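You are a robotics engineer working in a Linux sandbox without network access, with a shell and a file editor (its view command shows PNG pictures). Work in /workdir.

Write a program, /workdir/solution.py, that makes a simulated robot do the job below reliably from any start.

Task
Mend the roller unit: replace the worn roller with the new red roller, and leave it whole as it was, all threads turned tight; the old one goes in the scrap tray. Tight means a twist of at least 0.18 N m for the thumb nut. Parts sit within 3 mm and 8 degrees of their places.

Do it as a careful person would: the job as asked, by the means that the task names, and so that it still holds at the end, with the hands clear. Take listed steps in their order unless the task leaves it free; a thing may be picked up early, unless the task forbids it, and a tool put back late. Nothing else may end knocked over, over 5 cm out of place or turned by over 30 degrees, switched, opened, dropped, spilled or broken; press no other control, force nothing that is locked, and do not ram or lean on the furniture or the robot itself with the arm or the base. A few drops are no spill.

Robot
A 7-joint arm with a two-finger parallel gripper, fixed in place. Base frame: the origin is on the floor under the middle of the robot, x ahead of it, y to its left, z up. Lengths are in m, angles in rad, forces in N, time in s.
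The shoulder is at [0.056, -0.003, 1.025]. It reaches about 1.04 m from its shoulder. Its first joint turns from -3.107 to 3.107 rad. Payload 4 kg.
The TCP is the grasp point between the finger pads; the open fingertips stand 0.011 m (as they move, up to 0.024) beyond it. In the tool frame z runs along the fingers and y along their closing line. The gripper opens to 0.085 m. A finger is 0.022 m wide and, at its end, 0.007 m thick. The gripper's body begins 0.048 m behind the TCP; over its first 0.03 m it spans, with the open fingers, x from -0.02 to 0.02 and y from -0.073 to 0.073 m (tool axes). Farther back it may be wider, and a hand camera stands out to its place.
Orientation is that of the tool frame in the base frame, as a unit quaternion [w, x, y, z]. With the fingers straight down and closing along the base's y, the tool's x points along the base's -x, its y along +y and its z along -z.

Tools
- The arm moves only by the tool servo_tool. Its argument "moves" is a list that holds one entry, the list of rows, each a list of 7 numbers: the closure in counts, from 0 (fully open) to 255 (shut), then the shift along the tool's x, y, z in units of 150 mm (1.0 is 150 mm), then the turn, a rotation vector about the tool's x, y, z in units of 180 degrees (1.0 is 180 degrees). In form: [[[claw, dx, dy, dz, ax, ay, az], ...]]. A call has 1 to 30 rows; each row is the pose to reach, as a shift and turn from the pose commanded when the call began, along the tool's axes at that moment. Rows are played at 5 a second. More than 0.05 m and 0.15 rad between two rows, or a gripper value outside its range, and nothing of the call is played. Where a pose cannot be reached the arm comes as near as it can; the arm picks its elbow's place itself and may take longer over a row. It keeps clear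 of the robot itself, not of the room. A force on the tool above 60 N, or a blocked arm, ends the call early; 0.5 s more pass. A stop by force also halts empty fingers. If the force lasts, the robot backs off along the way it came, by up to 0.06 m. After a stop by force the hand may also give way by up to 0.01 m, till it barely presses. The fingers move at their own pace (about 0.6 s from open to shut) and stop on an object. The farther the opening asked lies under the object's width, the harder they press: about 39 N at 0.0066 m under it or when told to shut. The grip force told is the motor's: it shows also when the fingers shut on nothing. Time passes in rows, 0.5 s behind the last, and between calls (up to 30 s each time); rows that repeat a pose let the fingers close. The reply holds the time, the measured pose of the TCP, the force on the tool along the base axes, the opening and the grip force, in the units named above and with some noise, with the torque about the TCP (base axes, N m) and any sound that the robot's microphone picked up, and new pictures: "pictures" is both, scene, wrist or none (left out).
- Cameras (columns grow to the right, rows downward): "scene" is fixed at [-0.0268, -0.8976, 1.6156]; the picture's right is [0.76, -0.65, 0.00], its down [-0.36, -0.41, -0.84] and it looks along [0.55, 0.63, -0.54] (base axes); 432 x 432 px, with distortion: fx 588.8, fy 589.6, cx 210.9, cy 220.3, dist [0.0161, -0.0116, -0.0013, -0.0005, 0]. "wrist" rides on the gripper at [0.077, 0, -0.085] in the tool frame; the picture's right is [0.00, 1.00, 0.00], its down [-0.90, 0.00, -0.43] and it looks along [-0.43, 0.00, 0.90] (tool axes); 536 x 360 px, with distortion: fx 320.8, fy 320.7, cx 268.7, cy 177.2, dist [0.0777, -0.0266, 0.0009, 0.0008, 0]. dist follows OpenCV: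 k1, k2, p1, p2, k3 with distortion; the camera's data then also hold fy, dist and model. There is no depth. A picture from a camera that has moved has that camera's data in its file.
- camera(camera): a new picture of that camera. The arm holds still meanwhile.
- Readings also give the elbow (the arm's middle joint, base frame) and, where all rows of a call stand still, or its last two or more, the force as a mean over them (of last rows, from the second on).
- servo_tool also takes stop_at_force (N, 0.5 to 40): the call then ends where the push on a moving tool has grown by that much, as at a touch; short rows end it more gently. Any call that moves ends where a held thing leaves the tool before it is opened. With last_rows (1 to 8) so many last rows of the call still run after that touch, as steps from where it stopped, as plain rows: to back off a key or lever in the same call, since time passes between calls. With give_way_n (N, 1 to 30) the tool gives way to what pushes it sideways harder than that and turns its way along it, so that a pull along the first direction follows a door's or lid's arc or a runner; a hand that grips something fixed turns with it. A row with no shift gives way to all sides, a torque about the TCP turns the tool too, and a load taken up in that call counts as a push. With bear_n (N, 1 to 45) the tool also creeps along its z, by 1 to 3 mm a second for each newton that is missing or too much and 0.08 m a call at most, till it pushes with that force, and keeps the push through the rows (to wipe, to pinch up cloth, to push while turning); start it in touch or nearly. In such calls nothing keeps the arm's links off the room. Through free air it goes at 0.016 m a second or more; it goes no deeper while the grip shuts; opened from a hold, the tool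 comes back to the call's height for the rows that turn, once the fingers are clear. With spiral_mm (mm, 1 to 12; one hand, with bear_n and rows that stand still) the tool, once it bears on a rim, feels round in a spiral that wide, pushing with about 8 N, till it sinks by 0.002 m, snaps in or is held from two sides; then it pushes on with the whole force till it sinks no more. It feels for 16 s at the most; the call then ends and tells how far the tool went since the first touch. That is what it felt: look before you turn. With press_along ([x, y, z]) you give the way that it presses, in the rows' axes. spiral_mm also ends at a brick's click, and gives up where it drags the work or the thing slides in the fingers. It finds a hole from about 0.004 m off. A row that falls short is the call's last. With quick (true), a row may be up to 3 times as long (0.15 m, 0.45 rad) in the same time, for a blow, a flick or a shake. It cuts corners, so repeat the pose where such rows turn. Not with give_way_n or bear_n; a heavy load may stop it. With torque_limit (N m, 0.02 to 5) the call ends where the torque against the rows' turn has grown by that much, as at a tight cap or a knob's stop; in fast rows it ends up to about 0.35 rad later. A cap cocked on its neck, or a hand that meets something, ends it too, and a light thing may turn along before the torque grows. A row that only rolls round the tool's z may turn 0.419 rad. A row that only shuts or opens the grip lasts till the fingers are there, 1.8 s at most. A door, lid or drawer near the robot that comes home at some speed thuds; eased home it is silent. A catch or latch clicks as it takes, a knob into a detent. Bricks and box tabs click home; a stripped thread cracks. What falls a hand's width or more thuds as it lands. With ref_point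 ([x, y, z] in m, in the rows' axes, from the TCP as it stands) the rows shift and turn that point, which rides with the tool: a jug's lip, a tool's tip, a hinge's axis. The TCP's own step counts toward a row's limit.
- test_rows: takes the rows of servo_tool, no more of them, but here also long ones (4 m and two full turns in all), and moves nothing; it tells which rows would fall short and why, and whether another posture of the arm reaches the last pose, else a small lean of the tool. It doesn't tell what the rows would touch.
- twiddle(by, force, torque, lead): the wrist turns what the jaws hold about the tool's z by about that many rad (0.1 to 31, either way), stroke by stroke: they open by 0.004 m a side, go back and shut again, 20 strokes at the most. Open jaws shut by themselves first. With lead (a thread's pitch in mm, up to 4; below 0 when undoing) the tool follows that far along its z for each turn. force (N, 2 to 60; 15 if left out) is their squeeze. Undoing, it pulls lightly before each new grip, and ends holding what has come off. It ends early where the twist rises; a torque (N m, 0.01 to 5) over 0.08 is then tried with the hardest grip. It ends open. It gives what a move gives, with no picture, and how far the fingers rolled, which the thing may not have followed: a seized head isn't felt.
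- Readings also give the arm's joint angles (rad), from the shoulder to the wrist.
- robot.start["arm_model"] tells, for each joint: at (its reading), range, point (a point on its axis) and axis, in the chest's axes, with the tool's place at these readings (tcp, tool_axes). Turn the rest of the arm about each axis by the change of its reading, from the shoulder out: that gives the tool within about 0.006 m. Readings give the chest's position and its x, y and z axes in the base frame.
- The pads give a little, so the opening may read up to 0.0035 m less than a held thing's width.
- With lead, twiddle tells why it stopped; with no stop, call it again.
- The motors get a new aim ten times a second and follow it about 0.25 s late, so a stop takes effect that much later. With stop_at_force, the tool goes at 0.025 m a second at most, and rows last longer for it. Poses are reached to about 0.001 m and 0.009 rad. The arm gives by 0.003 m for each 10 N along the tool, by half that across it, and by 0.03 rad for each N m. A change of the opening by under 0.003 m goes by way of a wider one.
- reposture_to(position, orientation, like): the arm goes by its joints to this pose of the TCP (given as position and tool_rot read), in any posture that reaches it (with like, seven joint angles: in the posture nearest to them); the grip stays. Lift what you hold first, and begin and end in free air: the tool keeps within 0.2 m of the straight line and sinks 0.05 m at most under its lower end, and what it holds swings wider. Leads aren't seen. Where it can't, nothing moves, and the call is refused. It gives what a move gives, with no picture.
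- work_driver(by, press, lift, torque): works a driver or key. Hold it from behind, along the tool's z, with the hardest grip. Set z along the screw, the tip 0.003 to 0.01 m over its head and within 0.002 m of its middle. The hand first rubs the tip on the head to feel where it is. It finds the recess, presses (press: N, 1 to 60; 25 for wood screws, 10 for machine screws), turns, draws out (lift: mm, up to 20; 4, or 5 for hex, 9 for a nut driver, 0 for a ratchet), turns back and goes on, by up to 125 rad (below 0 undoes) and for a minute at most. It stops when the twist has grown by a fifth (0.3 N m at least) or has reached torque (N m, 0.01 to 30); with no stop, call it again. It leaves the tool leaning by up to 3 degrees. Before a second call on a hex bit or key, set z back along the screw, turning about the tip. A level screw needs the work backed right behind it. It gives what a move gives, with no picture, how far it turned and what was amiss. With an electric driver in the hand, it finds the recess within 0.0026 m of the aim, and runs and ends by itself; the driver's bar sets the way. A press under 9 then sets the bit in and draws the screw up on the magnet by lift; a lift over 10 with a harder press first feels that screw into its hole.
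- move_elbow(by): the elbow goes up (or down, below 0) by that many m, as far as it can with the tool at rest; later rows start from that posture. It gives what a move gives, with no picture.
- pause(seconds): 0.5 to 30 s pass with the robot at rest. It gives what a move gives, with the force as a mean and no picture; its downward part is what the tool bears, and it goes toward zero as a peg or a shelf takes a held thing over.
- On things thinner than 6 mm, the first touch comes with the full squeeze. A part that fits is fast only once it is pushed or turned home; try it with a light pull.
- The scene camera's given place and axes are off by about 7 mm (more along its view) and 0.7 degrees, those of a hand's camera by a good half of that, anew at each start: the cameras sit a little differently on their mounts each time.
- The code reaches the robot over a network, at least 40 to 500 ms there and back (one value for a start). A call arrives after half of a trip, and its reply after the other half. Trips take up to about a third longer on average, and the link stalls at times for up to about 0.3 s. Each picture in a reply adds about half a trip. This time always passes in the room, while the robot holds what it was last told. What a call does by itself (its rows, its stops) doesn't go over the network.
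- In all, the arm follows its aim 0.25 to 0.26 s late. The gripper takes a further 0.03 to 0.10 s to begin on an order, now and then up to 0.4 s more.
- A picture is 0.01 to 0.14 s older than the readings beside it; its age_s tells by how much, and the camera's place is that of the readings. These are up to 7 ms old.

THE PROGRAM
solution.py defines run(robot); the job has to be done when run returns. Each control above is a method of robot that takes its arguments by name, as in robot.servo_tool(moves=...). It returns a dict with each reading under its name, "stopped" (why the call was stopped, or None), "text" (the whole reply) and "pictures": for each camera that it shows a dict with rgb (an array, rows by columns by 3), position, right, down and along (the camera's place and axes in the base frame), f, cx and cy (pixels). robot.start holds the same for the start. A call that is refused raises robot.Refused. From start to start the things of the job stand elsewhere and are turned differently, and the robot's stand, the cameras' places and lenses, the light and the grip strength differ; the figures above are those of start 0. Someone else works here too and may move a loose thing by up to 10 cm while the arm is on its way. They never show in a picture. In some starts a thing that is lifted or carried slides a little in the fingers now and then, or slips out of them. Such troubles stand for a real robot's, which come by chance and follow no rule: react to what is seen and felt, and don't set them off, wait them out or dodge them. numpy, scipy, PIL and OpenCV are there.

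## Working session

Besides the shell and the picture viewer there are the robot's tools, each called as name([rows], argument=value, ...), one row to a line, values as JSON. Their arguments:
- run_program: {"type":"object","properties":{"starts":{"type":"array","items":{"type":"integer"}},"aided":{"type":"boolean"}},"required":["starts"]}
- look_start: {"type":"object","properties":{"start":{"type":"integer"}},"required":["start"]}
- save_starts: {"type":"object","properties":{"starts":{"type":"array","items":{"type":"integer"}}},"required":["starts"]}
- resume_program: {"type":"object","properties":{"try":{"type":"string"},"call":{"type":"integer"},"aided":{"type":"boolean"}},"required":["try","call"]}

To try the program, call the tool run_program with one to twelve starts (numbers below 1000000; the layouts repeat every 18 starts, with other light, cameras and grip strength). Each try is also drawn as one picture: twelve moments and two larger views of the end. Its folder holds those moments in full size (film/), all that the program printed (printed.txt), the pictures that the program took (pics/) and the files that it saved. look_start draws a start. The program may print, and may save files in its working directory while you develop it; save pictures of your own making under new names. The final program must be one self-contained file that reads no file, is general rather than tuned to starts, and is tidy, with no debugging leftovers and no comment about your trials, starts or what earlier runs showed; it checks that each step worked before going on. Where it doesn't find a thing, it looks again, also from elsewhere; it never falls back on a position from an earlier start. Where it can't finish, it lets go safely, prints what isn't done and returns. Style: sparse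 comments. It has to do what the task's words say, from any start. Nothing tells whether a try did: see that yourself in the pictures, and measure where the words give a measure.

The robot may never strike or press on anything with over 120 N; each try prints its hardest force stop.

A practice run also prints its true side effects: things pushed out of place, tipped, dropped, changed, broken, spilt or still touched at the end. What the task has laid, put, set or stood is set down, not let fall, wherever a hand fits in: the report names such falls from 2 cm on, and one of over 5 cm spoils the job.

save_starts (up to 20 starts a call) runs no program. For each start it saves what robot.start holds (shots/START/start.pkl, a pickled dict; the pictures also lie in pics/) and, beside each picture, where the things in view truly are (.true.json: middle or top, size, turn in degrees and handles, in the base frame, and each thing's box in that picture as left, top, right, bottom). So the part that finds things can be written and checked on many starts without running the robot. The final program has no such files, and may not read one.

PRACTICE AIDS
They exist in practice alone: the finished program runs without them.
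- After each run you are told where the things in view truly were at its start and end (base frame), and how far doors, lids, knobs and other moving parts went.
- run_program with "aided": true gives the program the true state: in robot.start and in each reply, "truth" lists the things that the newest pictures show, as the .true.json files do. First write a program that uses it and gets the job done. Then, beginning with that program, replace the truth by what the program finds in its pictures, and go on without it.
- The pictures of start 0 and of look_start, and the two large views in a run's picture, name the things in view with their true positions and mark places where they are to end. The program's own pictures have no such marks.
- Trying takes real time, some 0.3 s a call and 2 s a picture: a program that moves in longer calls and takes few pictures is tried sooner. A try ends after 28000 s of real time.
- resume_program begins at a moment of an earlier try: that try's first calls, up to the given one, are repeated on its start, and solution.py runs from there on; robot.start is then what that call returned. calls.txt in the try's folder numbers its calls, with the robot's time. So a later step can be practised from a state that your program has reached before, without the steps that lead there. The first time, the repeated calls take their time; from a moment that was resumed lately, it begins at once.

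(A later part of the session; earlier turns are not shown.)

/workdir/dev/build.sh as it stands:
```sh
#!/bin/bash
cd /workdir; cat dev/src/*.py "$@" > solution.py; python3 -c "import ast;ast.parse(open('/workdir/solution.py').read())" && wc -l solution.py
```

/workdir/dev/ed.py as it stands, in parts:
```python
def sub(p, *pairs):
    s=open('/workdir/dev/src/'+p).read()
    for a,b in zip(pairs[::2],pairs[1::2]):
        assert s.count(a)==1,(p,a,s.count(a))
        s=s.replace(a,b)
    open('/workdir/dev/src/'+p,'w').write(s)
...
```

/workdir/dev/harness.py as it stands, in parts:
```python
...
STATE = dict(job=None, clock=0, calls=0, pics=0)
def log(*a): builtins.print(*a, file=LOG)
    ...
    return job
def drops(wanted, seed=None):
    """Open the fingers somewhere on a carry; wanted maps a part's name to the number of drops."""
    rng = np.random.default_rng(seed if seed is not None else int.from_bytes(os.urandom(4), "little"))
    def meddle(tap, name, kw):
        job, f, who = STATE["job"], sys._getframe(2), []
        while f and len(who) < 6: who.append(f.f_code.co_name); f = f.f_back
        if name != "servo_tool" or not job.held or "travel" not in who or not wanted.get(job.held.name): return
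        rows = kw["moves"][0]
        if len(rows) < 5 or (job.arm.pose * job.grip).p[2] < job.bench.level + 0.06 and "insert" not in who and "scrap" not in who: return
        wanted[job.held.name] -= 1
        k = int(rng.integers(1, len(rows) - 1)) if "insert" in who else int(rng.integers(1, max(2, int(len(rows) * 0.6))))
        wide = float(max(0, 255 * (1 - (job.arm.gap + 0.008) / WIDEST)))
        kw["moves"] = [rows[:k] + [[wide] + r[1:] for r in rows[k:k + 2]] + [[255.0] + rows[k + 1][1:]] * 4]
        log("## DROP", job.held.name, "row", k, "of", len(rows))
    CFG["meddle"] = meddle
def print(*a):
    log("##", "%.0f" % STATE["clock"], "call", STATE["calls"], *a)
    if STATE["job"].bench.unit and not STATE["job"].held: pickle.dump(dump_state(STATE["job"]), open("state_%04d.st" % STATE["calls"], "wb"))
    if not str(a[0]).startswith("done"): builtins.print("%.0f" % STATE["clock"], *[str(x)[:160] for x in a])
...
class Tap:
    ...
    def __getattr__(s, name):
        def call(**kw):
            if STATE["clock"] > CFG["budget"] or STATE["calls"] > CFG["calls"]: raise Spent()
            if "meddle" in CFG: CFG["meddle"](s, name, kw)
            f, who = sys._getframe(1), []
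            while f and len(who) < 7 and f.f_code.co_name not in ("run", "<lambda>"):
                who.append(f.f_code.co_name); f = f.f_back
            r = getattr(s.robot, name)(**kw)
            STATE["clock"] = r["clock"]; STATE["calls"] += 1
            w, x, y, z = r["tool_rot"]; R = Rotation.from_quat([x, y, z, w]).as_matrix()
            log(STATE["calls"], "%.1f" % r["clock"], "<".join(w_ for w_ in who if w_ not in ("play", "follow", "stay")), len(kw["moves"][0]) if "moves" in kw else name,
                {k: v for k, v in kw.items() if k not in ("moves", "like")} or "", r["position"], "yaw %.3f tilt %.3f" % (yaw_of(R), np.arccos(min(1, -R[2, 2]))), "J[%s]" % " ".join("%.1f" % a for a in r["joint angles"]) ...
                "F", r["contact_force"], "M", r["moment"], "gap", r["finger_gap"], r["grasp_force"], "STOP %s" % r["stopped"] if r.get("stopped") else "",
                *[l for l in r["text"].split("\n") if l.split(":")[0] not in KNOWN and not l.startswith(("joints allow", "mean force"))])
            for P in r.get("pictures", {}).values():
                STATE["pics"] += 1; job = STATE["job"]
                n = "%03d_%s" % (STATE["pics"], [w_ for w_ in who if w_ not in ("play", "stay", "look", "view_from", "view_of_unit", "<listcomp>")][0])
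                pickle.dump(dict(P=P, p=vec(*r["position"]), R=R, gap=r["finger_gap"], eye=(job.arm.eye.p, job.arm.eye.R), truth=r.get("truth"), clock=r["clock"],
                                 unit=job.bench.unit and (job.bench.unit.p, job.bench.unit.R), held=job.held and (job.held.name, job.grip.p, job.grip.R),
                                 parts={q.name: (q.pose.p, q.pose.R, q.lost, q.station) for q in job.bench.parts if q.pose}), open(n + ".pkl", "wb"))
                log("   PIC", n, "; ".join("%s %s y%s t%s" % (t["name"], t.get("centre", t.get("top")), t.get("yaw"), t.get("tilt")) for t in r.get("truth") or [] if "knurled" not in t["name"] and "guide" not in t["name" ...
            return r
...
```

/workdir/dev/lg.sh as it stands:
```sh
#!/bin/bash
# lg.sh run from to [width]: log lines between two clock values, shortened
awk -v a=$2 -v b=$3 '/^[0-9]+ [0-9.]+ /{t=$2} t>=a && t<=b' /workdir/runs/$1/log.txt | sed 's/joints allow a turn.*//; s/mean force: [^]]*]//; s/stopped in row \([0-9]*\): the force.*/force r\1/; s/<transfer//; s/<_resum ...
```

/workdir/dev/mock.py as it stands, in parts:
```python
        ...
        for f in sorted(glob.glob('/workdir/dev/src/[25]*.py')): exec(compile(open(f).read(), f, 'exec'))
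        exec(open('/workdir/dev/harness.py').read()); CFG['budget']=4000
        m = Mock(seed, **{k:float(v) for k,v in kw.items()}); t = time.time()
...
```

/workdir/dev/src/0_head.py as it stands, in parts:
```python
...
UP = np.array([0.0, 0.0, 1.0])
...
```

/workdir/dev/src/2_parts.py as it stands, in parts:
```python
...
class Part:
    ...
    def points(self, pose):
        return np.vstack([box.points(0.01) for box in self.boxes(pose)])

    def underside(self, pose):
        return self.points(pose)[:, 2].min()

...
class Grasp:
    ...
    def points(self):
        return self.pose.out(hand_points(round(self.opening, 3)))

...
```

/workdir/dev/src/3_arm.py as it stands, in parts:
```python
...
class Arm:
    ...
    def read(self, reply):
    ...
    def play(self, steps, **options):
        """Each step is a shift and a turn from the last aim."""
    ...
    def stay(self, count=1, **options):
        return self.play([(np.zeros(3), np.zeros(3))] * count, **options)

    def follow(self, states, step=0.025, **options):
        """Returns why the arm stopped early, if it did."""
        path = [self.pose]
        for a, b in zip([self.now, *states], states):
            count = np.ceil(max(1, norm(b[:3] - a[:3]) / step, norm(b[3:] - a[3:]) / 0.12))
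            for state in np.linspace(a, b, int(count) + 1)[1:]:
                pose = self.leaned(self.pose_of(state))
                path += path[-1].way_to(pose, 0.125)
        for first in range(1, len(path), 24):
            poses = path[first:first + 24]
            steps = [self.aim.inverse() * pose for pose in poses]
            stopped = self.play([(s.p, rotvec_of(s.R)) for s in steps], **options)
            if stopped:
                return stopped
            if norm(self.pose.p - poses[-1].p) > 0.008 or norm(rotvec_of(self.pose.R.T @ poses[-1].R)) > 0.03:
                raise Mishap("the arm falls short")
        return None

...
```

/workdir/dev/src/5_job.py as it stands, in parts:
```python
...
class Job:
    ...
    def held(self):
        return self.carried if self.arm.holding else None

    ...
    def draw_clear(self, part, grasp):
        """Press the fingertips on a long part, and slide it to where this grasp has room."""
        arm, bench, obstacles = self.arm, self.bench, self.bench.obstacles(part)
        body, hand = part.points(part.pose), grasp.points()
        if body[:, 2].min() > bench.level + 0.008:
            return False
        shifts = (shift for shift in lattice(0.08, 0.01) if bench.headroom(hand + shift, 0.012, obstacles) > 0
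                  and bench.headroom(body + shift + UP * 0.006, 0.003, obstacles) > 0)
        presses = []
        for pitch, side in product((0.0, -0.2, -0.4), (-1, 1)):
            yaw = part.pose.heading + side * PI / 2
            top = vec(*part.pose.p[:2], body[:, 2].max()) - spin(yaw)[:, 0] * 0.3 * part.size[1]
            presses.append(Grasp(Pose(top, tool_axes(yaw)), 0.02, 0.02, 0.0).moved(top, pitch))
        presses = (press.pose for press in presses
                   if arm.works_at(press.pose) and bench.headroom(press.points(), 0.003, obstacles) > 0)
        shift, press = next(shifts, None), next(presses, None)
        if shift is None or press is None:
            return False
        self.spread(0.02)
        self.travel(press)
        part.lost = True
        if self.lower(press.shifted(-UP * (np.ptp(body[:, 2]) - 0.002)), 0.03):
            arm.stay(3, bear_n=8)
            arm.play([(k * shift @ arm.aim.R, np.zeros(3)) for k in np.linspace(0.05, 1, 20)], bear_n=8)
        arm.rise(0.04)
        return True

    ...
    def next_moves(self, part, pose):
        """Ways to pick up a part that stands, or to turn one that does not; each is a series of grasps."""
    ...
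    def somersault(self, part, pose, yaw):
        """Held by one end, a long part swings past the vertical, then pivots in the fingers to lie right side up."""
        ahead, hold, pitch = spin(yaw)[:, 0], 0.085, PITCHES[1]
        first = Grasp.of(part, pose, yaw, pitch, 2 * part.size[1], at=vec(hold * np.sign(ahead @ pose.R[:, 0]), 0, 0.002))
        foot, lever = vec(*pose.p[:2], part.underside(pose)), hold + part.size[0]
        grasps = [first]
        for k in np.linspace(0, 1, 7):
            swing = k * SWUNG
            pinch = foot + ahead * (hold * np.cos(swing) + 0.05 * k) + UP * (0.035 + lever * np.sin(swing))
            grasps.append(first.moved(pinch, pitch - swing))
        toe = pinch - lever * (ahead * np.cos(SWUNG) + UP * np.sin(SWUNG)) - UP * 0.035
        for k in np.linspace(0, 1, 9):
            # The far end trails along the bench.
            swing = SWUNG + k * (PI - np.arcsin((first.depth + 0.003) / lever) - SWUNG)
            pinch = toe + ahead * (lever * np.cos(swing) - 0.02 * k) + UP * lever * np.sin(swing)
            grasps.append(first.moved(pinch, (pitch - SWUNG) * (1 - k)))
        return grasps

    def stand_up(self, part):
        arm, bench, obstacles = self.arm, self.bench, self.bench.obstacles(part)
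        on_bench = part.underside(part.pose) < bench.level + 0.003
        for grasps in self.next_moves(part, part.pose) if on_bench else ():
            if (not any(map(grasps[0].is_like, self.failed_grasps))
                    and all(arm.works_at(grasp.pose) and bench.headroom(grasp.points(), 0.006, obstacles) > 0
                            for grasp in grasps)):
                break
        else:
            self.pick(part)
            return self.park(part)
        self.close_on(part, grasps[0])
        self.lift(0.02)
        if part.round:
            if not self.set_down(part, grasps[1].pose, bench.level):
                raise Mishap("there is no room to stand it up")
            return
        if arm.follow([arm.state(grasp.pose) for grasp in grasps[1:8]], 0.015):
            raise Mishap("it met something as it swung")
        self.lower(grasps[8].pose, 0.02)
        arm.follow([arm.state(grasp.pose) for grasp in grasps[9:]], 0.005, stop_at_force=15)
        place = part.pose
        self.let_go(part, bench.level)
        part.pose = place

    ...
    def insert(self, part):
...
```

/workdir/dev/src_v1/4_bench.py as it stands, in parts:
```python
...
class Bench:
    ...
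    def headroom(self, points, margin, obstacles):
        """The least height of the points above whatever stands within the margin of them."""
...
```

```bash
cd /workdir; ls runs | tail -3; dev/lg.sh 024_start12 640 1e9 250 | grep -v "lookouts" | head -70; grep PIC runs/024_start12/log.txt | sed -n 's/.*\(PIC [^ ]*\).*\(top plate [^;]*\).*/\1 \2/p' | awk 'NR%3==1'
```

```text
022_start12
023_start12
024_start12
14 641.9 draw_clear<pick<stand_up 20 {'bear_n': 8} [0.5911, -0.0651, 0.7812] yaw -3.068 tilt 0.002 J[-0.4 0.9 -0.4 1.5 0.4 0.9 -0.1] F [0.4, -0.2, -0.9] gap 0.0197 0.1 STOP force r11
15 644.7 feel<rise<draw_clear<pick<stand_up 9 {'saf': 20} [0.5912, -0.0653, 0.8221] yaw -3.068 tilt 0.004 J[-0.4 0.8 -0.5 1.5 0.4 0.9 -0.1] F [-0.8, -0.5, 0.3] gap 0.0197 0.1  stops so far: 1, the hardest at 60 N
## 645 call 15 top plate: it lay too close to its neighbours to be gripped
     ev tumbled top plate 0.98 [ 0.5883 -0.0662  0.7495] h 1.647 tilt 180
23 677.8 fingers<spread<draw_clear<pick<stand_up 2  [0.5913, -0.0664, 0.9599] yaw -1.574 tilt 0.002 J[-0.6 0.7 -0.8 1.3 0.6 1.3 1.3] F [-0.6, 1.1, 0.7] gap 0.0205 0.1  stops so far: 1, the hardest at 60 N
24 683.8 travel<draw_clear<pick<stand_up 24  [0.5801, -0.0676, 0.8668] yaw 2.234 tilt 0.214 J[-0.3 0.8 -0.2 1.3 0.0 1.2 -0.8] F [-0.6, 0.9, -0.5] gap 0.0205 0.1  stops so far: 1, the hardest at 60 N
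25 689.0 travel<draw_clear<pick<stand_up 21  [0.5705, -0.0668, 0.8248] yaw 0.078 tilt 0.399 J[-0.1 0.6 0.1 2.0 -0.8 0.2 -2.1] F [-0.2, -0.3, 0.3] gap 0.0205 0.1  stops so far: 1, the hardest at 60 N
26 691.5 feel<lower<draw_clear<pick<stand_up 8 {'saf': 4} [0.5708, -0.0673, 0.7941] yaw 0.080 tilt 0.399 J[-0.2 0.7 -0.0 2.0 -0.8 0.1 -2.1] F [-0.3, 0.6, 1.1] gap 0.0205 0.1  stops so far: 1, the hardest at 60 N
27 694.3 feel<lower<draw_clear<pick<stand_up 21 {'saf': 3} [0.5704, -0.0677, 0.7834] yaw 0.080 tilt 0.399 J[-0.3 0.7 -0.1 2.0 -0.8 0.1 -2.1] F [0.9, -0.2, 0.5] gap 0.0205 0.0 STOP force r9
28 695.9 draw_clear<pick<stand_up 3 {'bear_n': 8} [0.5709, -0.0676, 0.7833] yaw 0.078 tilt 0.399 J[-0.2 0.7 -0.1 2.0 -0.8 0.1 -2.1] F [-5.3, 0.2, 8.9] gap 0.0205 0.4  stops so far: 1, the hardest at 60 N
29 700.9 draw_clear<pick<stand_up 20 {'bear_n': 8} [0.5586, -0.0678, 0.7831] yaw 0.077 tilt 0.413 J[-0.3 0.7 -0.2 2.1 -0.8 0.0 -2.0] F [3.5, 0.2, 9.7] gap 0.0205 0.2  stops so far: 1, the hardest at 60 N
30 703.6 feel<rise<draw_clear<pick<stand_up 9 {'saf': 20} [0.5535, -0.0666, 0.8162] yaw 0.080 tilt 0.399 J[-0.2 0.6 0.0 2.1 -0.8 0.2 -2.1] F [-0.1, 0.5, 0.0] gap 0.0205 0.1  stops so far: 1, the hardest at 60 N
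## 704 call 30 top plate: the arm falls short
     ev tumbled top plate 0.96 [ 0.5721 -0.0664  0.7498] h -1.495 tilt 180
38 731.8 fingers<spread<close_on<pick<stand_up 2  [0.5885, -0.0663, 0.9594] yaw -1.568 tilt 0.004 J[-0.5 0.7 -0.7 1.3 0.4 1.3 1.4] F [0.7, -0.3, 0.1] gap 0.0673 0.1  stops so far: 1, the hardest at 60 N
39 737.7 travel<close_on<pick<stand_up 24  [0.575, -0.0659, 0.815] yaw 2.196 tilt 0.004 J[-0.1 0.7 0.0 1.6 -0.0 0.8 -0.8] F [1.2, -0.4, 0.6] gap 0.0673 0.1  stops so far: 1, the hardest at 60 N
40 739.9 travel<close_on<pick<stand_up 6  [0.5732, -0.0668, 0.815] yaw 1.643 tilt 0.004 J[-0.0 0.7 0.2 1.6 -0.1 0.8 -1.2] F [0.6, -0.5, 0.3] gap 0.0673 0.0  stops so far: 1, the hardest at 60 N
41 743.5 feel<close_on<pick<stand_up 13 {'saf': 6} [0.5726, -0.0661, 0.7656] yaw 1.643 tilt 0.004 J[-0.0 0.8 0.2 1.6 -0.2 0.7 -1.2] F [-0.7, 0.4, -0.3] gap 0.0673 0.1  stops so far: 1, the hardest at 60 N
42 745.5 fingers<close_on<pick<stand_up 2  [0.5727, -0.0662, 0.7661] yaw 1.643 tilt 0.002 J[-0.0 0.8 0.2 1.6 -0.2 0.7 -1.2] F [0.4, 0.9, 0.2] gap 0.0562 39.7  stops so far: 1, the hardest at 60 N
43 747.7 feel<lift<pick<stand_up 6 {'saf': 8} [0.5726, -0.067, 0.7861] yaw 1.643 tilt 0.004 J[-0.0 0.8 0.2 1.6 -0.2 0.8 -1.2] F [0.1, -0.8, -2.5] gap 0.0562 39.4  stops so far: 1, the hardest at 60 N
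44 750.3 travel<set_down<park<stand_up 6  [0.5419, -0.101, 0.8244] yaw 1.576 tilt 0.004 J[-0.1 0.7 0.2 1.7 -0.1 0.8 -1.2] F [0.5, 0.4, -1.9] gap 0.0562 39.9  stops so far: 1, the hardest at 60 N
45 753.9 feel<lower<set_down<park<stand_up 13 {'saf': 4} [0.5429, -0.1005, 0.7766] yaw 1.576 tilt 0.004 J[-0.1 0.8 0.2 1.7 -0.2 0.7 -1.2] F [0.3, -1.1, -1.5] gap 0.0562 39.8  stops so far: 1, the hardest at 60 N
46 756.7 feel<lower<set_down<park<stand_up 13 {'saf': 3} [0.5427, -0.1002, 0.7663] yaw 1.576 tilt 0.004 J[-0.1 0.8 0.2 1.7 -0.2 0.7 -1.2] F [0.2, -0.3, -1.5] gap 0.0562 40.0 STOP force r9
47 758.3 fingers<let_go<set_down<park<stand_up 2  [0.5423, -0.1003, 0.7663] yaw 1.572 tilt 0.003 J[-0.1 0.8 0.2 1.7 -0.2 0.7 -1.2] F [-0.2, -0.8, -0.8] gap 0.0676 0.1  stops so far: 1, the hardest at 60 N
48 760.5 feel<let_go<set_down<park<stand_up 6 {'saf': 20} [0.5426, -0.1005, 0.7916] yaw 1.572 tilt 0.003 J[-0.1 0.7 0.2 1.7 -0.2 0.7 -1.2] F [0.1, -0.2, -0.1] gap 0.0676 0.1  stops so far: 1, the hardest at 60 N
     ev tumbled top plate 0.98 [ 0.5424 -0.1001  0.7498] h -1.562 tilt 180
56 786.5 fingers<spread<close_on<stand_up 2  [0.5424, -0.1005, 0.9594] yaw -1.574 tilt 0.003 J[-0.5 0.6 -0.5 1.5 0.3 1.2 1.5] F [-0.4, -1.0, 0.4] gap 0.0704 0.0  stops so far: 1, the hardest at 60 N
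57 789.8 travel<close_on<stand_up 11  [0.5439, -0.1932, 0.8149] yaw -1.563 tilt 0.956 J[-1.0 1.3 -0.7 0.9 -0.1 1.6 2.2] F [0.4, 0.0, -0.4] gap 0.0704 0.1  stops so far: 1, the hardest at 60 N
58 793.3 feel<close_on<stand_up 13 {'saf': 6} [0.5426, -0.1926, 0.7641] yaw -1.563 tilt 0.963 J[-1.0 1.4 -0.7 0.9 -0.0 1.6 2.2] F [-1.6, 0.3, 0.0] gap 0.0704 0.1  stops so far: 1, the hardest at 60 N
59 794.5 settle<close_on<stand_up 1  [0.5431, -0.1925, 0.763] yaw -1.564 tilt 0.963 J[-1.0 1.4 -0.7 0.9 -0.0 1.6 2.2] F [0.2, 0.2, -0.5] gap 0.0704 0.1  stops so far: 1, the hardest at 60 N
60 796.1 fingers<close_on<stand_up 2  [0.5434, -0.1921, 0.7631] yaw -1.561 tilt 0.956 J[-1.0 1.4 -0.7 0.9 -0.0 1.6 2.2] F [-0.7, -0.3, 0.4] gap 0.0562 39.9  stops so far: 1, the hardest at 60 N
61 798.2 feel<lift<stand_up 6 {'saf': 8} [0.5429, -0.1914, 0.7834] yaw -1.564 tilt 0.951 J[-1.0 1.4 -0.7 0.9 -0.0 1.6 2.2] F [-0.6, -0.2, -1.0] gap 0.0562 39.7  stops so far: 1, the hardest at 60 N
62 803.8 stand_up 23  [0.5428, -0.0992, 0.9412] yaw -1.559 tilt 1.126 J[0.3 0.8 -0.1 1.6 1.1 1.5 0.6] F [0.6, 0.4, -1.9] gap 0.0562 40.3  stops so far: 1, the hardest at 60 N
63 805.6 feel<lower<stand_up 4 {'saf': 4} [0.5412, -0.0983, 0.9264] yaw -1.558 tilt 1.138 J[0.3 0.9 -0.1 1.6 1.1 1.5 0.6] F [0.6, -0.3, -1.9] gap 0.0562 40.3  stops so far: 1, the hardest at 60 N
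64 809.4 feel<lower<stand_up 14 {'saf': 3} [0.542, -0.0966, 0.9068] yaw -1.559 tilt 1.138 J[0.3 0.9 -0.1 1.6 1.1 1.5 0.6] F [0.5, 0.8, -1.7] gap 0.0562 40.2  stops so far: 1, the hardest at 60 N
65 815.2 stand_up 24 {'saf': 15} [0.5412, -0.0165, 0.834] yaw -1.562 tilt 0.449 J[0.0 0.8 -0.4 1.7 0.8 1.1 0.8] F [0.3, 0.9, 0.7] gap 0.0562 39.6  stops so far: 1, the hardest at 60 N
66 819.4 stand_up 16 {'saf': 15} [0.5419, 0.0046, 0.7632] yaw -1.564 tilt 0.004 J[-0.3 0.9 -0.6 1.7 0.6 0.8 1.0] F [-0.5, -1.1, 1.2] gap 0.0562 40.1  stops so far: 1, the hardest at 60 N
67 820.9 fingers<let_go<stand_up 2  [0.5421, 0.0046, 0.7628] yaw -1.564 tilt 0.006 J[-0.3 0.9 -0.6 1.7 0.6 0.8 1.0] F [0.2, 0.3, 0.5] gap 0.0684 0.0  stops so far: 1, the hardest at 60 N
68 823.1 feel<let_go<stand_up 6 {'saf': 20} [0.5428, 0.0042, 0.7904] yaw -1.564 tilt 0.004 J[-0.4 0.8 -0.6 1.7 0.6 0.8 1.0] F [0.5, -0.2, -0.2] gap 0.0684 0.1  stops so far: 1, the hardest at 60 N
     ev tumbled top plate 0.89 [ 0.5423 -0.0747  0.7498] h -1.561 tilt 0
## 846 call 76 parked
PIC 001_lookouts top plate [0.593, -0.066, 0.752] y-86.0 t174
PIC 004_lookouts top plate [0.588, -0.066, 0.748] y-86.0 t180
PIC 010_lookouts top plate [0.542, -0.1, 0.748] y-90.0 t180
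PIC 013_lookouts top plate [0.542, -0.075, 0.748] y90.0 t0
```

View /workdir/runs/024_start12/film.png

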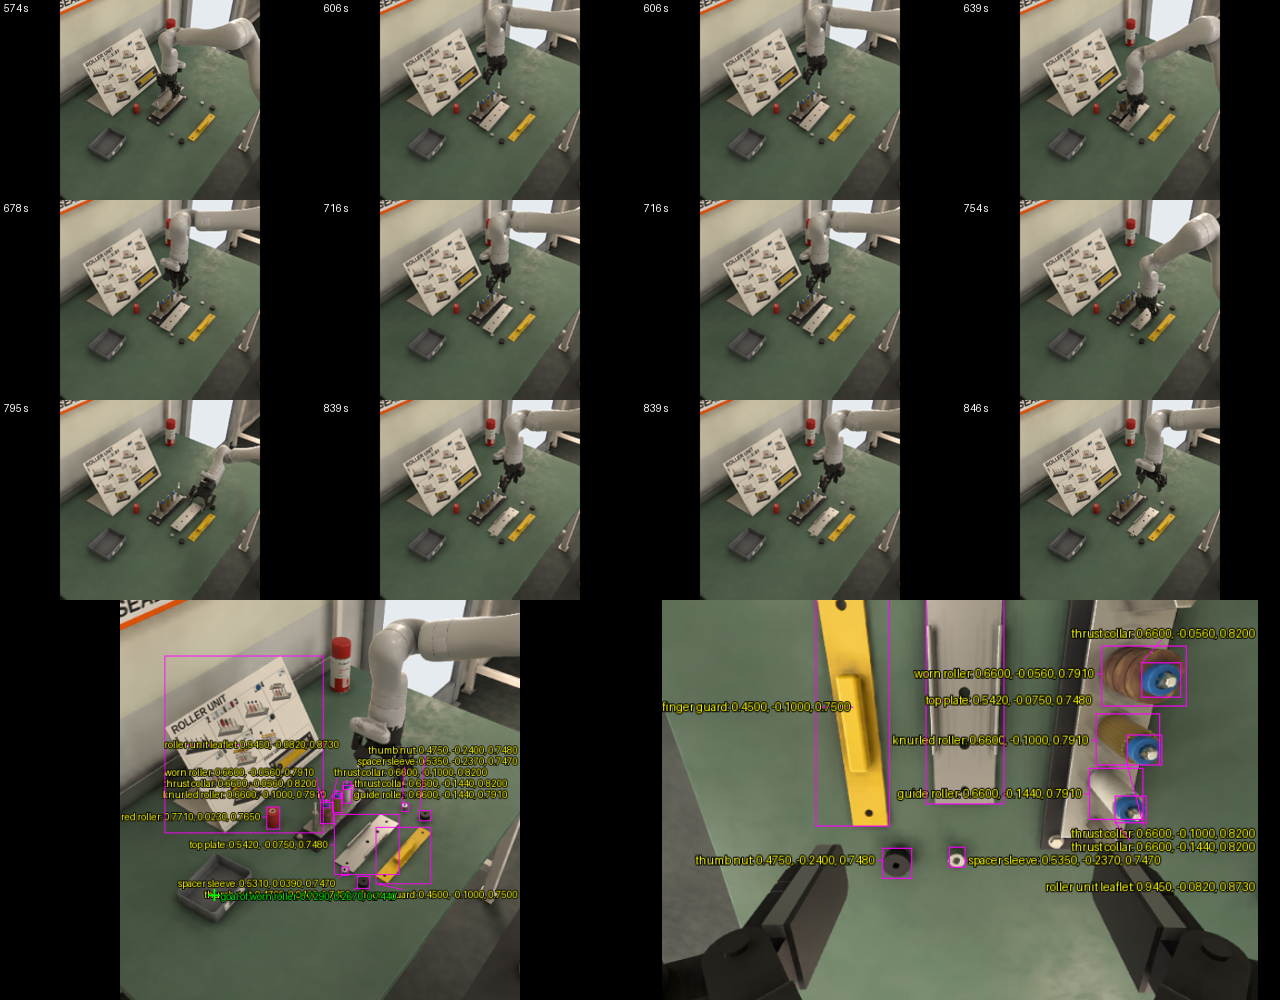

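```bash
cd /workdir; grep -E "^1[0-4] " runs/024_start12/log.txt | cut -c1-420; grep -E "^1[34] " runs/019_start12/log.txt | cut -c1-420; ls runs/024_start12/film
```

```text
10 632.0 travel<draw_clear<pick<stand_up<transfer 16  [0.599, -0.0655, 0.8219] yaw -3.068 tilt 0.004 J[-0.4 0.8 -0.5 1.4 0.4 1.0 -0.1] F [1.1, -0.3, -0.6] M [0.01, 0.0, 0.0] gap 0.0197 0.0 
11 634.4 feel<lower<draw_clear<pick<stand_up 7 {'stop_at_force': 4} [0.5998, -0.0656, 0.797] yaw -3.066 tilt 0.004 J[-0.4 0.9 -0.5 1.5 0.4 0.9 -0.1] F [-0.2, -0.6, -0.4] M [0.01, 0.02, 0.0] gap 0.0197 0.1 
12 637.3 feel<lower<draw_clear<pick<stand_up 20 {'stop_at_force': 3} [0.5998, -0.0657, 0.7866] yaw -3.066 tilt 0.004 J[-0.4 0.9 -0.4 1.5 0.4 0.9 -0.1] F [0.2, 0.1, 0.4] M [0.0, -0.02, 0.0] gap 0.0197 0.2 STOP stopped in row 10: the force on the tool changed by as much as was asked; the commanded pose now lies on the row's line, as far along as the tool got stopped in row 10: the force on the tool changed by as much a
13 638.9 draw_clear<pick<stand_up<transfer<_resume 3 {'bear_n': 8} [0.6, -0.0655, 0.7864] yaw -3.068 tilt 0.004 J[-0.4 0.9 -0.4 1.5 0.4 0.9 -0.1] F [-3.8, 0.7, 8.1] M [-0.07, -0.03, 0.01] gap 0.0197 0.2 
14 641.9 draw_clear<pick<stand_up<transfer<_resume 20 {'bear_n': 8} [0.5911, -0.0651, 0.7812] yaw -3.068 tilt 0.002 J[-0.4 0.9 -0.4 1.5 0.4 0.9 -0.1] F [0.4, -0.2, -0.9] M [-0.01, -0.04, 0.03] gap 0.0197 0.1 STOP stopped in row 11: the force on the tool passed its limit at 60 N (the readings are from after the stop); the commanded pose is now the measured one stops so far: 1, the hardest at 60 N stopped in row 11: th
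13 639.6 draw_clear<pick<stand_up<transfer<_resume 3 {'bear_n': 8} [0.5992, -0.0659, 0.786] yaw -3.070 tilt 0.003 J[-0.4 0.9 -0.4 1.5 0.4 0.9 -0.1] F [-5.6, -0.7, 10.3] M [-0.05, 0.02, -0.01] gap 0.0197 0.1 
14 644.6 draw_clear<pick<stand_up<transfer<_resume 20 {'bear_n': 8} [0.5835, -0.0655, 0.781] yaw -3.068 tilt 0.010 J[-0.4 0.9 -0.4 1.5 0.4 0.8 -0.1] F [1.7, -0.3, 7.1] M [0.0, 0.05, 0.04] gap 0.0197 0.1 
00_574s.png
01_606s.png
02_606s.png
03_639s.png
04_678s.png
05_716s.png
06_716s.png
07_754s.png
08_795s.png
09_839s.png
10_839s.png
11_846s.png
```

```bash
cd /workdir; cat > /tmp/e.py <<'E'
import sys; sys.path.insert(0,'/workdir/dev')
from ed import *
J='5_job.py'; P='2_parts.py'; A='3_arm.py'
sub(J,'np.cos(swing) + 0.05 * k)','np.cos(swing) + 0.06 * k)',
'''            arm.stay(3, bear_n=8)
            arm.play([(k * shift @ arm.aim.R, np.zeros(3)) for k in np.linspace(0.05, 1, 20)], bear_n=8)
''','''            arm.stay(3, bear_n=5)
            arm.play([(k * shift @ arm.aim.R, np.zeros(3)) for k in np.linspace(0, 1, 30)], bear_n=5)
''',
'''        on_bench = part.underside(part.pose) < bench.level + 0.003
        for grasps in self.next_moves(part, part.pose) if on_bench else ():
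''','''        body = part.points(part.pose)
        in_the_open = body[:, 2].min() < bench.level + 0.003 and bench.headroom(body + UP * 0.004, 0.012, obstacles) > 0
        for grasps in self.next_moves(part, part.pose) if in_the_open else ():
''')
sub(A,'poses[-1].p) > 0.008 or','poses[-1].p) > 0.012 or')
s=open('/workdir/dev/harness.py').read()
s=s.replace('def drops(wanted, seed=None):','def drops(wanted, seed=None, chance=1.0, most=99):\n    left = [most]')
s=s.replace('''        wanted[job.held.name] -= 1
''','''        if rng.random() > chance or left[0] <= 0: return
        wanted[job.held.name] -= 1; left[0] -= 1
''')
s=s.replace('log("## DROP", job.held.name, "row", k, "of", len(rows))','log("## DROP", job.held.name, "row", k, "of", len(rows)); builtins.print("%.0f" % STATE["clock"], "DROP", job.held.name, who[2:5])')
s=s.replace('''not l.startswith(("joints allow", "mean force"))''','''not l.startswith(("joints allow", "mean force", "stops so far", "stopped in row"))''')
open('/workdir/dev/harness.py','w').write(s)
E
python3 /tmp/e.py; cat > dev/torture.py <<'E'
drops({n: 1 for n in ("left thumb nut", "right thumb nut", "left spacer sleeve", "right spacer sleeve", "thrust collar", "worn roller", "red roller", "finger guard", "top plate")}, chance=0.3, most=4)
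E
export OMP_NUM_THREADS=1; dev/mk.sh "1 3" "2 4" drop=0.02 slide=0.01 move=0.03 2>&1 | tail -30 | cut -c1-200
```

```text
631 [mock] slipped collar
631 [mock] landed collar at [-0.043  0.074  0.   ] R22 1.0
633 thrust collar: it slipped out of the fingers
709 [mock] slipped sleeve
709 [mock] landed sleeve at [-0.098  0.059  0.008] R22 0.0
712 right spacer sleeve: it slipped out of the fingers
1064 Stopped: the right spacer sleeve is not to be found
1064 Not done: fit the right spacer sleeve; fit the left spacer sleeve; fit the finger guard; fit the right thumb nut; fit the left thumb nut; tighten the left thumb nut;
clock 1066 calls 474 pics 94
SEED 2 (False, []) clock 1066 calls 475 pics 95 real 303
307 [mock] slid nut
424 [mock] slid plate
487 [mock] slipped worn
487 [mock] landed worn at [0.002 0.079 0.   ] R22 1.0
489 worn roller: it slipped out of the fingers
739 [mock] slipped nut
739 [mock] landed nut at [-0.105  0.069  0.   ] R22 1.0
743 right thumb nut: it slipped out of the fingers
764 [mock] slid nut
764 [mock] slid nut
775 [mock] BAD crash: hit 9
776 right thumb nut: the hand met something
908 [mock] slid nut
917 left thumb nut: it has slid in the fingers
946 [mock] slid nut
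951 [mock] slid nut
955 [mock] BAD crash: hit 8
956 left thumb nut: the hand met something
clock 1137 calls 535 pics 65
SEED 4 (np.True_, ['BAD crash: hit 9', 'BAD crash: hit 8']) clock 1137 calls 536 pics 66 real 83
```

```bash
cd /workdir; cat dev/mk.sh; cat /tmp/m1.txt | cut -c1-160 | tail -22; sed -n 1,200p dev/mock.py
```

```text
#!/bin/bash
# mk.sh "seedsA" "seedsB" options
cd /workdir; export OMP_NUM_THREADS=1; a=$1; b=$2; shift; shift
(timeout 560 python3 dev/mock.py $a "$@" | grep -v ^done > /tmp/m1.txt) & (timeout 560 python3 dev/mock.py $b "$@" | grep -v ^done > /tmp/m2.txt); wait; cat /tmp/m1.txt /tmp/m2.txt | cut -c1-170
400 [mock] BAD crash: hit nut
402 right thumb nut: the hand met something on its way
402 [mock] BAD crash: hit nut
404 right thumb nut: the hand met something on its way
404 [mock] BAD crash: hit nut
406 right thumb nut: the hand met something on its way
406 [mock] BAD crash: hit nut
408 right thumb nut: the hand met something on its way
408 [mock] BAD crash: hit nut
410 right thumb nut: the hand met something on its way
410 [mock] BAD crash: hit nut
412 right thumb nut: the hand met something on its way
412 [mock] BAD crash: hit nut
414 right thumb nut: the hand met something on its way
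414 [mock] BAD crash: hit nut
416 right thumb nut: the hand met something on its way
416 [mock] BAD crash: hit nut
418 right thumb nut: the hand met something on its way
418 Stopped: the right thumb nut did not get there in 12 attempts
418 Not done: take off the right thumb nut; take off the finger guard; take off the left spacer sleeve; take off the right spacer sleeve; take off the top plate
clock 430 calls 202 pics 20
SEED 3 (False, ['BAD let fall nut 0.005', 'BAD crash: hit nut', 'BAD crash: hit nut', 'BAD crash: hit nut', 'BAD crash: hit nut', 'BAD crash: hit nut', 'BAD cra
"""Rough kinematic stand-in for the robot, only to shake out logic errors."""
exec(open('/workdir/dev/tools.py').read())
import sys
LEVEL = 0.74
COL = dict(black=(38,38,42), yellow=(205,170,30), grey=(125,125,128), blue=(40,90,180), red=(190,45,40), brown=(130,88,62), steel=(185,185,185), dark=(52,50,58), white=(220,222,225), tray=(88,92,104), bench=(85,125,105), floor=(45,50,55), finger=(50,50,50))
def bx(lo, hi, c): return ('box', vec(*lo), vec(*hi), COL[c])
def cy(r, z0, z1, c, x=0, y=0): return ('cyl', vec(x-r, y-r, z0), vec(x+r, y+r, z1), COL[c])
def hole(r, z, x=0): return ('cyl', vec(x-r,-r,z-0.0001), vec(x+r,r,z+0.0001), (12,12,12))
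SH = dict(
 nut=[cy(.0135,.005,.017,'black'), cy(.0088,0,.005,'black'), hole(.0033,.017), hole(.0033,0)],
 sleeve=[cy(.008,0,.014,'grey'), hole(.0037,.014), hole(.0037,0)],
 collar=[cy(.009,0,.009,'blue'), hole(.0046,.009), hole(.0046,0)],
 red=[cy(.0158,0,.05,'red'), cy(.0075,-.00005,.05005,'steel'), hole(.0046,.0501), hole(.0046,-.0001)],
 worn=[cy(.0158,0,.05,'brown'), cy(.0075,-.00005,.05005,'steel'), hole(.0046,.0501), hole(.0046,-.0001)],
 guard=[bx(*block(.102,.017,.004),'yellow'), ('box',vec(-.0375,-.007,.004),vec(.0375,.007,.02),(225,190,40)), hole(.0036,.004,.088), hole(.0036,.004,-.088)],
 plate=[bx(*block(.102,.028,.005),'grey'), *(bx(*block(.05,.001,.0165,0,y),'steel') for y in (-.027,.027)), *(hole(.0046,.005,x) for x in SHAFTS), *(hole(.0036,.005,x) for x in STUDS)],
 tray=[bx(*b,'tray') for b in TRAY.blocks])
PROTO = dict(nut=NUT, sleeve=SLEEVE, collar=COLLAR, red=ROLLER, worn=ROLLER, guard=GUARD, plate=PLATE, tray=TRAY)
class Obj:
    def __init__(s, kind, pose, station=None):
        s.kind, s.pose, s.part, s.station, s.thread = kind, pose, PROTO[kind], station, None
    def pts(s, pose=None):
        pose = pose or s.pose
        if s.part.round: return pose.out(np.vstack([circle(s.part.size[0], z)[::3,:3] for z in (0 if s.kind!='nut' else .005, s.part.size[2])]+[circle(.004,0)[::4,:3]]))
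        return s.part.points(pose)
class Refused(Exception): pass
class Mock:
    Refused = Refused
    def __init__(s, seed, drop=0.0, slide=0.0, move=0.0):
        s.rng = r = np.random.default_rng(seed); s.drop, s.slide, s.move = drop, slide, move
        s.unit = Pose(vec(r.choice([.56,.66,.71,.71]), r.uniform(-.15,0), LEVEL), spin(PI/2+r.uniform(-.02,.02)))
        at = lambda k, x: Obj(k, s.unit*Pose(vec(x,0,PROTO[k].seat), np.eye(3)), x)
        w = SHAFTS[r.integers(3)]; s.w = w
        s.objs = [at('nut',.088), at('nut',-.088), at('guard',0), at('sleeve',.088), at('sleeve',-.088), at('plate',0), at('collar',w), at('worn',w)]
        for o in s.objs[:2]: o.thread = 0.0
        s.objs.append(Obj('tray', s.unit*Pose(vec(r.uniform(.24,.36), r.uniform(-.08,.12),0), spin(r.uniform(-.5,.5)))))
        s.objs.append(Obj('red', s.unit*Pose(vec(*[(-.3,-.07),(-.2,.15),(0.0,.09),(-.1,-.075),(-.25,.05)][r.integers(5)],0), np.eye(3))))
        s.frame = [bx(*BASE,'dark'), bx(*block(.102,.028,.026),'grey'), *(cy(.0077,.007,.0075,'steel',x,y) for x,y in product((-.118,.118),(-.026,.026))),
            *(cy(.006,0,.086,'steel',x) for x in STUDS), *(cy(.003,0,STUD_TOP,'steel',x) for x in STUDS), *(cy(.004,0,SHAFT_TOP,'steel',x) for x in SHAFTS),
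            *(cy(.0115,.026,.076,'white',x) for x in SHAFTS if x!=w), *(cy(.009,.076,.085,'blue',x) for x in SHAFTS if x!=w)]
        s.leaf = s.unit*Pose(vec(0,-.17,0), turn([.45,0,0]))
        s.tool = Pose(vec(.2462,-.2844,1.1123), tool_axes(0)); s.yaw = 0.0; s.gap = .085; s.held = None; s.clock = 0.; s.calls = 0; s.pics = 0; s.events = []
        c = np.array([[0,1,0],[-.9024,0,-.4309],[-.4309,0,.9024]]).T
        s.eye0 = Pose(vec(.077,0,-.085), c); s.eye = s.eye0*Pose(r.normal(0,.002,3), turn(r.normal(0,.004,3)))
        s.K = dict(f=320.8, fy=320.7, cx=268.7, cy=177.2, dist=np.array([.0777,-.0266,.0009,.0008,0]))
        u, v = np.meshgrid((np.arange(1072)+.5)/2-.5, (np.arange(720)+.5)/2-.5)
        n = cv2.undistortPoints(np.dstack([u,v]).reshape(-1,1,2), np.array([[320.8,0,268.7],[0,320.7,177.2],[0,0,1]]), s.K['dist']).reshape(720,1072,2)
        s.rays = np.dstack([n, np.ones((720,1072))]).astype(np.float32)
        s.start = s.reply(None, True); s.start['arm_model'] = pickle.load(open('/workdir/shots/0/start.pkl','rb'))['arm_model']; s.start['chest position'] = [0,0,1.025]
    def note(s, t): s.events.append(t); print('[mock]', t)
    def render(s):
        cam = s.tool*s.eye; Z = np.full((720,1072), 1e9, np.float32); im = np.empty((720,1072,3), np.float32); im[:] = COL['floor']
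        h, tp = s.gap/2, fingertip(s.gap)
        items = [(ORIGIN, [bx((s.unit.p[0]-.37,-.7,.7),(1.1,.55,LEVEL),'bench')]), (s.unit, s.frame), (s.leaf, [bx((-.16,-.003,0),(.16,0,.29),'white')]),
                 (s.tool, [b for sd in (-1,1) for b in (bx((-.011,min(sd*h,sd*(h+.007)),-.03),(.011,max(sd*h,sd*(h+.007)),tp),'finger'), bx((-.016,min(sd*h,sd*(h+.03)),-.07),(.016,max(sd*h,sd*(h+.03)),tp-.04),'finger'), bx((-.02,min(sd*h,sd*(h+.045)),-.07),(.02,max(sd*h,sd*(h+.045)),tp-.055),'finger'))])]
        items += [(o.pose, SH[o.kind]) for o in s.objs]
        for pose, shapes in items:
            o = pose.into(cam.p).astype(np.float32); M = (pose.R.T@cam.R).astype(np.float32); light = (vec(.3,.2,.93)@pose.R)
            for kind, lo, hi, col in shapes:
                c = cam.into(pose.out(np.array(list(product(*zip(lo,hi))))))
                if c[:,2].max() < .01: continue
                if c[:,2].min() > .01:
                    n = c[:,:2]/c[:,2:]; uv = np.vstack([n,n*1.08])*641+[537,354]; u0,v0 = np.clip(uv.min(0)-6,0,[1072,720]).astype(int); u1,v1 = np.clip(uv.max(0)+6,0,[1072,720]).astype(int)
                    if u1<=u0 or v1<=v0: continue
                else: u0,v0,u1,v1 = 0,0,1072,720
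                d = s.rays[v0:v1,u0:u1]@M.T+np.float32(1e-9); t0 = (lo.astype(np.float32)-o)/d; t1 = (hi.astype(np.float32)-o)/d; a, b = np.minimum(t0,t1), np.maximum(t0,t1)
                if kind=='box':
                    t = np.maximum(np.maximum(a[...,0],a[...,1]),a[...,2]); e = np.minimum(np.minimum(b[...,0],b[...,1]),b[...,2])
                    sh = np.where(t==a[...,2], abs(light[2]), np.where(t==a[...,1], abs(light[1]), abs(light[0])))
                else:
                    q = o[:2]-(lo+hi)[:2]/2; A = d[...,0]**2+d[...,1]**2; B = d[...,0]*q[0]+d[...,1]*q[1]; D = B*B-A*(q@q-((hi-lo)[0]/2)**2); sq = np.sqrt(np.maximum(D,0))
                    t = np.maximum((-B-sq)/A, a[...,2]); e = np.where(D>0, np.minimum((-B+sq)/A, b[...,2]), -1); sh = np.where(t==a[...,2], .6+.4*abs(light[2]), .3)
                m = (t<e)&(t>.01)&(t<Z[v0:v1,u0:u1]); Z[v0:v1,u0:u1][m] = t[m]; im[v0:v1,u0:u1][m] = (.55+.5*sh[m])[:,None]*vec(*col)
        im = cv2.GaussianBlur(cv2.resize(im,(536,360),interpolation=cv2.INTER_AREA),(0,0),.6)+s.rng.normal(0,1.0,(360,536,3))
        g = s.tool*s.eye0; s.pics += 1
        return dict(rgb=np.clip(im,0,255).astype(np.uint8), position=g.p, right=g.R[:,0], down=g.R[:,1], along=g.R[:,2], **s.K)
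    def mid(s): return PI+np.arctan2(s.tool.p[1]+.003, s.tool.p[0]-.056)
    def reply(s, stopped, pic=False):
        s.calls += 1
        if s.calls > 6000: raise RuntimeError('budget')
        x,y,z,w = Rotation.from_matrix(s.tool.R).as_quat()
        return {'truth':[dict(name=o.kind,centre=np.round(o.pose.p,4),yaw=round(o.pose.heading,2),tilt=round(o.pose.R[2,2],1)) for o in s.objs if o.station is None], 'position':np.round(s.tool.p,4).tolist(), 'tool_rot':[w,x,y,z], 'finger_gap':s.gap, 'joint angles':[0]*6+[s.yaw-s.mid()], 'stopped':stopped, 'text':str(stopped), 'clock':s.clock, 'grasp_force':0, 'contact_force':[0,0,0], 'moment':[0,0,s.__dict__.get('mz',0)], 'pictures':{'wrist':s.render()} if pic else {}}
    def reposture_to(s, position, orientation, like=None):
        w,x,y,z = orientation; s.tool = Pose(vec(*position), Rotation.from_quat([x,y,z,w]).as_matrix()); s.yaw = yaw_of(s.tool.R)%(2*PI); s.clock += 12
        return s.reply(None)
    def pause(s, seconds): s.clock += seconds; return s.reply(None)
    def solids(s, skip):
        out = [(n, Box(s.unit, lo, hi)) for n,(k,lo,hi,c) in enumerate(s.frame)]+[('leaflet',Box(s.leaf,(-.16,-.003,0),(.16,0,.29))), ('bench',Box(ORIGIN,(0,-1,0),(2,1,LEVEL)))]
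        for o in s.objs:
            if o is not skip: out += [(o.kind, Box(o.pose, lo*vec(k,k,1), hi*vec(k,k,1))) for kind,lo,hi,c in SH[o.kind] if hi[2]-lo[2]>.001 for k in [.85 if kind=='cyl' else 1]]
        return out
    def pin(s, o, pose):
        """Station if the part is lined up with its pins."""
        q = s.unit.into(pose.p)
        if pose.R[2,2]<.99 or o.kind=='tray': return None
        for x in (0,) if not o.part.round else STUDS if o.kind in ('nut','sleeve') else (s.w,):
            if np.hypot(q[0]-x,q[1]) < .0022 and (o.part.round or abs(wrap(pose.heading-s.unit.heading,PI))<.02): return x
    def floor(s, o, x):
        below = dict(nut=('guard',), guard=('sleeve',), sleeve=('plate',), plate=(), collar=('red','worn'), red=(), worn=())[o.kind]
        if below and not any(p.kind in below and p.station is not None for p in s.objs): s.note('BAD nothing under '+o.kind) if 'BAD nothing under '+o.kind not in s.events else 0
        return LEVEL+o.part.seat+(THREAD_LENGTH if o.kind=='nut' else 0)
    def top(s, o): return LEVEL+(STUD_TOP if o.kind in ('nut','sleeve','guard','plate') else SHAFT_TOP)
    def blocked(s, tool):
        o = s.held; pts = tool.out(s.hp)
        if norm(tool.out(-UP*.31)-vec(.0556,-.003,1.025))>.735: return 'BAD out of reach'
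        if o:
            pose = tool*s.grip; x = s.pin(o, pose)
            if o.thread is not None:
                if abs(tool.p[2]-s.z0-(o.thread-s.t0))>.0022: return 'thread'
            elif o.station is not None and x is None and pose.p[2]<s.top(o): return 'BAD sideways on studs'
            elif x is not None:
                if pose.p[2] < s.floor(o,x)-.0005: return 'seat'
            else: pts = np.vstack([pts, o.pts(pose)])
        lo, hi = pts.min(0), pts.max(0)
        for n,b in s.sol:
            if (b.pose.p-norm(b.half)<hi).all() and (b.pose.p+norm(b.half)>lo).all() and b.top>lo[2] and b.distance(pts).min() < -.0004: return 'hit %s'%n
    def land(s, o, scatter):
        r = s.rng; mid = o.pose.out(UP*o.part.middle); x = s.pin(o, o.pose)
        if x is not None and o.pose.p[2]<s.top(o)+.005:
            o.pose = s.unit*Pose(vec(x,0,s.floor(o,x)-LEVEL), np.eye(3)); o.station = x; return
        o.station = None; rests = o.part.rests()
        for k in range(300):
            if scatter: axes, h = rests[r.choice([0,0,len(rests)-1,r.integers(len(rests)),r.integers(len(rests))])]; axes = axes if o.part.round else spin(o.pose.heading+r.normal(0,.3))
            else:
                axes = o.part.settled(o.pose, 0).R; h = 0
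            p = mid+(r.normal(0,.01+.001*k,3) if scatter else 0); pose = Pose(p-axes[:,2]*o.part.middle, axes)
            fl = LEVEL+(TRAY_FLOOR if s.objs[8].part.boxes(s.objs[8].pose)[0].plan_distance(p)<0 else 0)
            fall = o.pts(pose)[:,2].min()-fl; pose.p[2] -= fall; fall = o.pts()[:,2].min()-fl
            if not scatter:
                if fall>.004: s.note('BAD let fall %s %.3f'%(o.kind,fall)); return s.land(o, True)
                break
            if min(b.distance(o.pts(pose)+UP*.001).min() for n,b in s.solids(o)) > 0: break
        o.pose = pose
        if scatter: s.note('landed %s at %s R22 %.1f'%(o.kind, np.round(s.unit.into(pose.p),3), pose.R[2,2]))
    def claw(s, want):
        if s.held:
            if want>s.gap+.001:
                o, s.held = s.held, None
                if o.thread is None: s.land(o, False)
                s.gap = want
            return
        if want<s.gap:
            best = None
            for o in s.objs:
                if o.kind=='tray': continue
                q = np.vstack([s.tool.into(Box(o.pose,lo,hi).points(.002)) for k,lo,hi,c in SH[o.kind]]) if not o.part.round else s.tool.into(o.pose.out(np.vstack([circle(o.part.size[0],z)[:,:3] for z in np.linspace(.005*(o.kind=='nut'),o.part.size[2],12)])))
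                q = q[(abs(q[:,0])<.011)&(q[:,2]<fingertip(o.part.width))&(q[:,2]>-.03)&(abs(q[:,1])<s.gap/2+.0005)]
                if len(q) and np.ptp(q[:,1])>want and (best is None or np.ptp(q[:,1])>best[0]): best = (np.ptp(q[:,1]), (q[:,1].max()+q[:,1].min())/2, o)
            if best:
                w, c, o = best
                if o.station is None:
                    o.pose = o.pose.shifted(-s.tool.R[:,1]*c)
                    if not o.part.round or abs(o.pose.R[2,2])<.5: o.pose = Pose(o.pose.p, spin(wrap(yaw_of(s.tool.R)-o.pose.heading, PI/2))@o.pose.R)
                s.held, s.grip, s.gap, s.z0, s.t0 = o, s.tool.inverse()*o.pose, w-.001, s.tool.p[2], o.thread
                return
        s.gap = want
    def step(s, goal, limit=None):
        a = s.tool; rv = rotvec_of(a.R.T@goal.R); n = int(max(1, norm(goal.p-a.p)/(.001 if norm(goal.p-a.p)<.006 else .003)))
        for k in range(1,n+1):
            t = Pose(a.p+(goal.p-a.p)*k/n, a.R@turn(rv*k/n)); why = s.blocked(t)
            if why: return why
            dy = wrap(yaw_of(t.R)-yaw_of(s.tool.R)); s.yaw += dy; s.tool = t; o = s.held
            if abs(s.yaw-s.mid())>3.05: s.note('BAD wrist limit')
            if o and o.kind=='nut' and o.thread is None and dy<-.05 and s.pin(o,o.pose) is not None and o.pose.p[2]<LEVEL+NUT.seat+THREAD_LENGTH+.0006: o.thread = s.t0 = THREAD_LENGTH; s.z0 = t.p[2]
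            if o and o.thread is not None:
                o.thread += dy/2/PI*.001; o.station = s.pin(o,o.pose); o.pose = Pose(s.unit.out([o.station,0,NUT.seat+o.thread]), (t*s.grip).R)
                s.mz = max(0,-o.thread)*3600
                if o.thread>THREAD_LENGTH: o.thread = None
                elif o.thread<0 and dy<0 and limit: o.thread = max(o.thread,-limit/3600); s.mz = -o.thread*3600; return 'torque'
            elif o:
                o.pose = t*s.grip; o.station = s.pin(o,o.pose) if o.pose.p[2]<s.top(o) else None
    def servo_tool(s, moves, pictures=None, stop_at_force=None, bear_n=None, spiral_mm=None, torque_limit=None, **kw):
        rows = np.array(moves[0]); assert 1<=len(rows)<=30 and rows.shape[1]==7, rows.shape
        base = s.tool; goals = [base*Pose(r[1:4]*.15, turn(r[4:]*PI)) for r in rows]
        for a,b in zip([base]+goals, goals):
            rv = rotvec_of(a.R.T@b.R)
            if norm(a.p-b.p)>.05 or norm(rv)>(.419 if norm(rv[:2])<1e-4 else .15): raise Refused('row too long %.3f %.3f'%(norm(a.p-b.p),norm(rv)))
        s.clock += .8; why = None
        if not s.held and s.rng.random()<s.move and norm(goals[-1].p-base.p)>.08:
            o = s.objs[s.rng.integers(len(s.objs))]
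            if o.station is None:
                p = o.pose.shifted(spin(s.rng.uniform(0,7))@vec(s.rng.uniform(.04,.1),0,0))
                if min(b.distance(o.pts(p)+UP*.03).min() for n,b in s.solids(o))>.015 and min(b.distance(o.pts(p)+UP*.003).min() for n,b in s.solids(o) if n!='bench')>.015 and not any(q.kind=='worn' and norm(q.pose.p-s.objs[8].pose.p)<.06 and o.kind in('tray','worn') for q in s.objs): o.pose = p; s.note('moved '+o.kind)
        for r,g in zip(rows, goals):
            s.claw(WIDEST*(1-r[0]/255)); s.hp = hand_points(s.gap); s.sol = s.solids(s.held)
            if bear_n:
                for _ in range(20):
                    if s.step(s.tool.shifted(-UP*.0002)): break
                g = Pose(s.tool.p, g.R)
            s.clock += max(.2, norm(g.p-s.tool.p)/.025 if stop_at_force else 0)
            why = s.step(g, torque_limit)
            if why:
                if why!='torque' and not stop_at_force or 'BAD' in why: s.note('BAD crash: '+why)
                break
            o = s.held
            if o and o.station is None and not stop_at_force and norm(r[1:4])>.1:
                if s.rng.random()<s.drop:
                    s.note('slipped '+o.kind); s.held = None; s.land(o, True); s.gap = 0; why = 'held thing left'; break
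                if s.rng.random()<s.slide: s.note('slid '+o.kind); s.grip.p += vec(s.rng.normal(0,.002),0,s.rng.uniform(0,.004))
        return s.reply(why, pictures=='wrist')
```

```bash
cd /workdir; grep -n -m12 "mock\]\|met something" /tmp/m1.txt | cut -c1-150; grep -h "slid\|slipped" runs/00[5-9]*/printed.txt | cut -c1-120; dev/build.sh dev/harness.py dev/torture.py
```

```text
1:69 [mock] moved tray
2:179 [mock] slid nut
3:302 [mock] slid nut
4:335 [mock] slipped guard
5:335 [mock] landed guard at [0.006 0.143 0.   ] R22 1.0
7:430 [mock] slipped plate
8:430 [mock] landed plate at [-0.001  0.247  0.   ] R22 1.0
10:469 [mock] slid collar
11:500 [mock] slid worn
12:542 [mock] slipped red
13:542 [mock] landed red at [0.049 0.062 0.   ] R22 1.0
15:753 [mock] slipped nut
952 right thumb nut: it has slid in the fingers
739 right spacer sleeve: it has slid in the fingers
794 right spacer sleeve: it has slid in the fingers
882 left spacer sleeve: it has slid in the fingers
253 left thumb nut: it slipped out of the fingers
948 right spacer sleeve: it slipped out of the fingers
985 right spacer sleeve: it slipped out of the fingers
1089 finger guard: it has slid in the fingers
1119 finger guard: it has slid in the fingers
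1150 finger guard: it has slid in the fingers
1180 finger guard: it has slid in the fingers
1211 finger guard: it has slid in the fingers
1241 finger guard: it has slid in the fingers
1271 finger guard: it has slid in the fingers
1302 finger guard: it has slid in the fingers
891 finger guard: it has slid in the fingers
1117 left thumb nut: it has slid in the fingers
829 finger guard: it has slid in the fingers
860 finger guard: it has slid in the fingers
891 finger guard: it has slid in the fingers
924 finger guard: it has slid in the fingers
954 finger guard: it slipped out of the fingers
1792 solution.py
```

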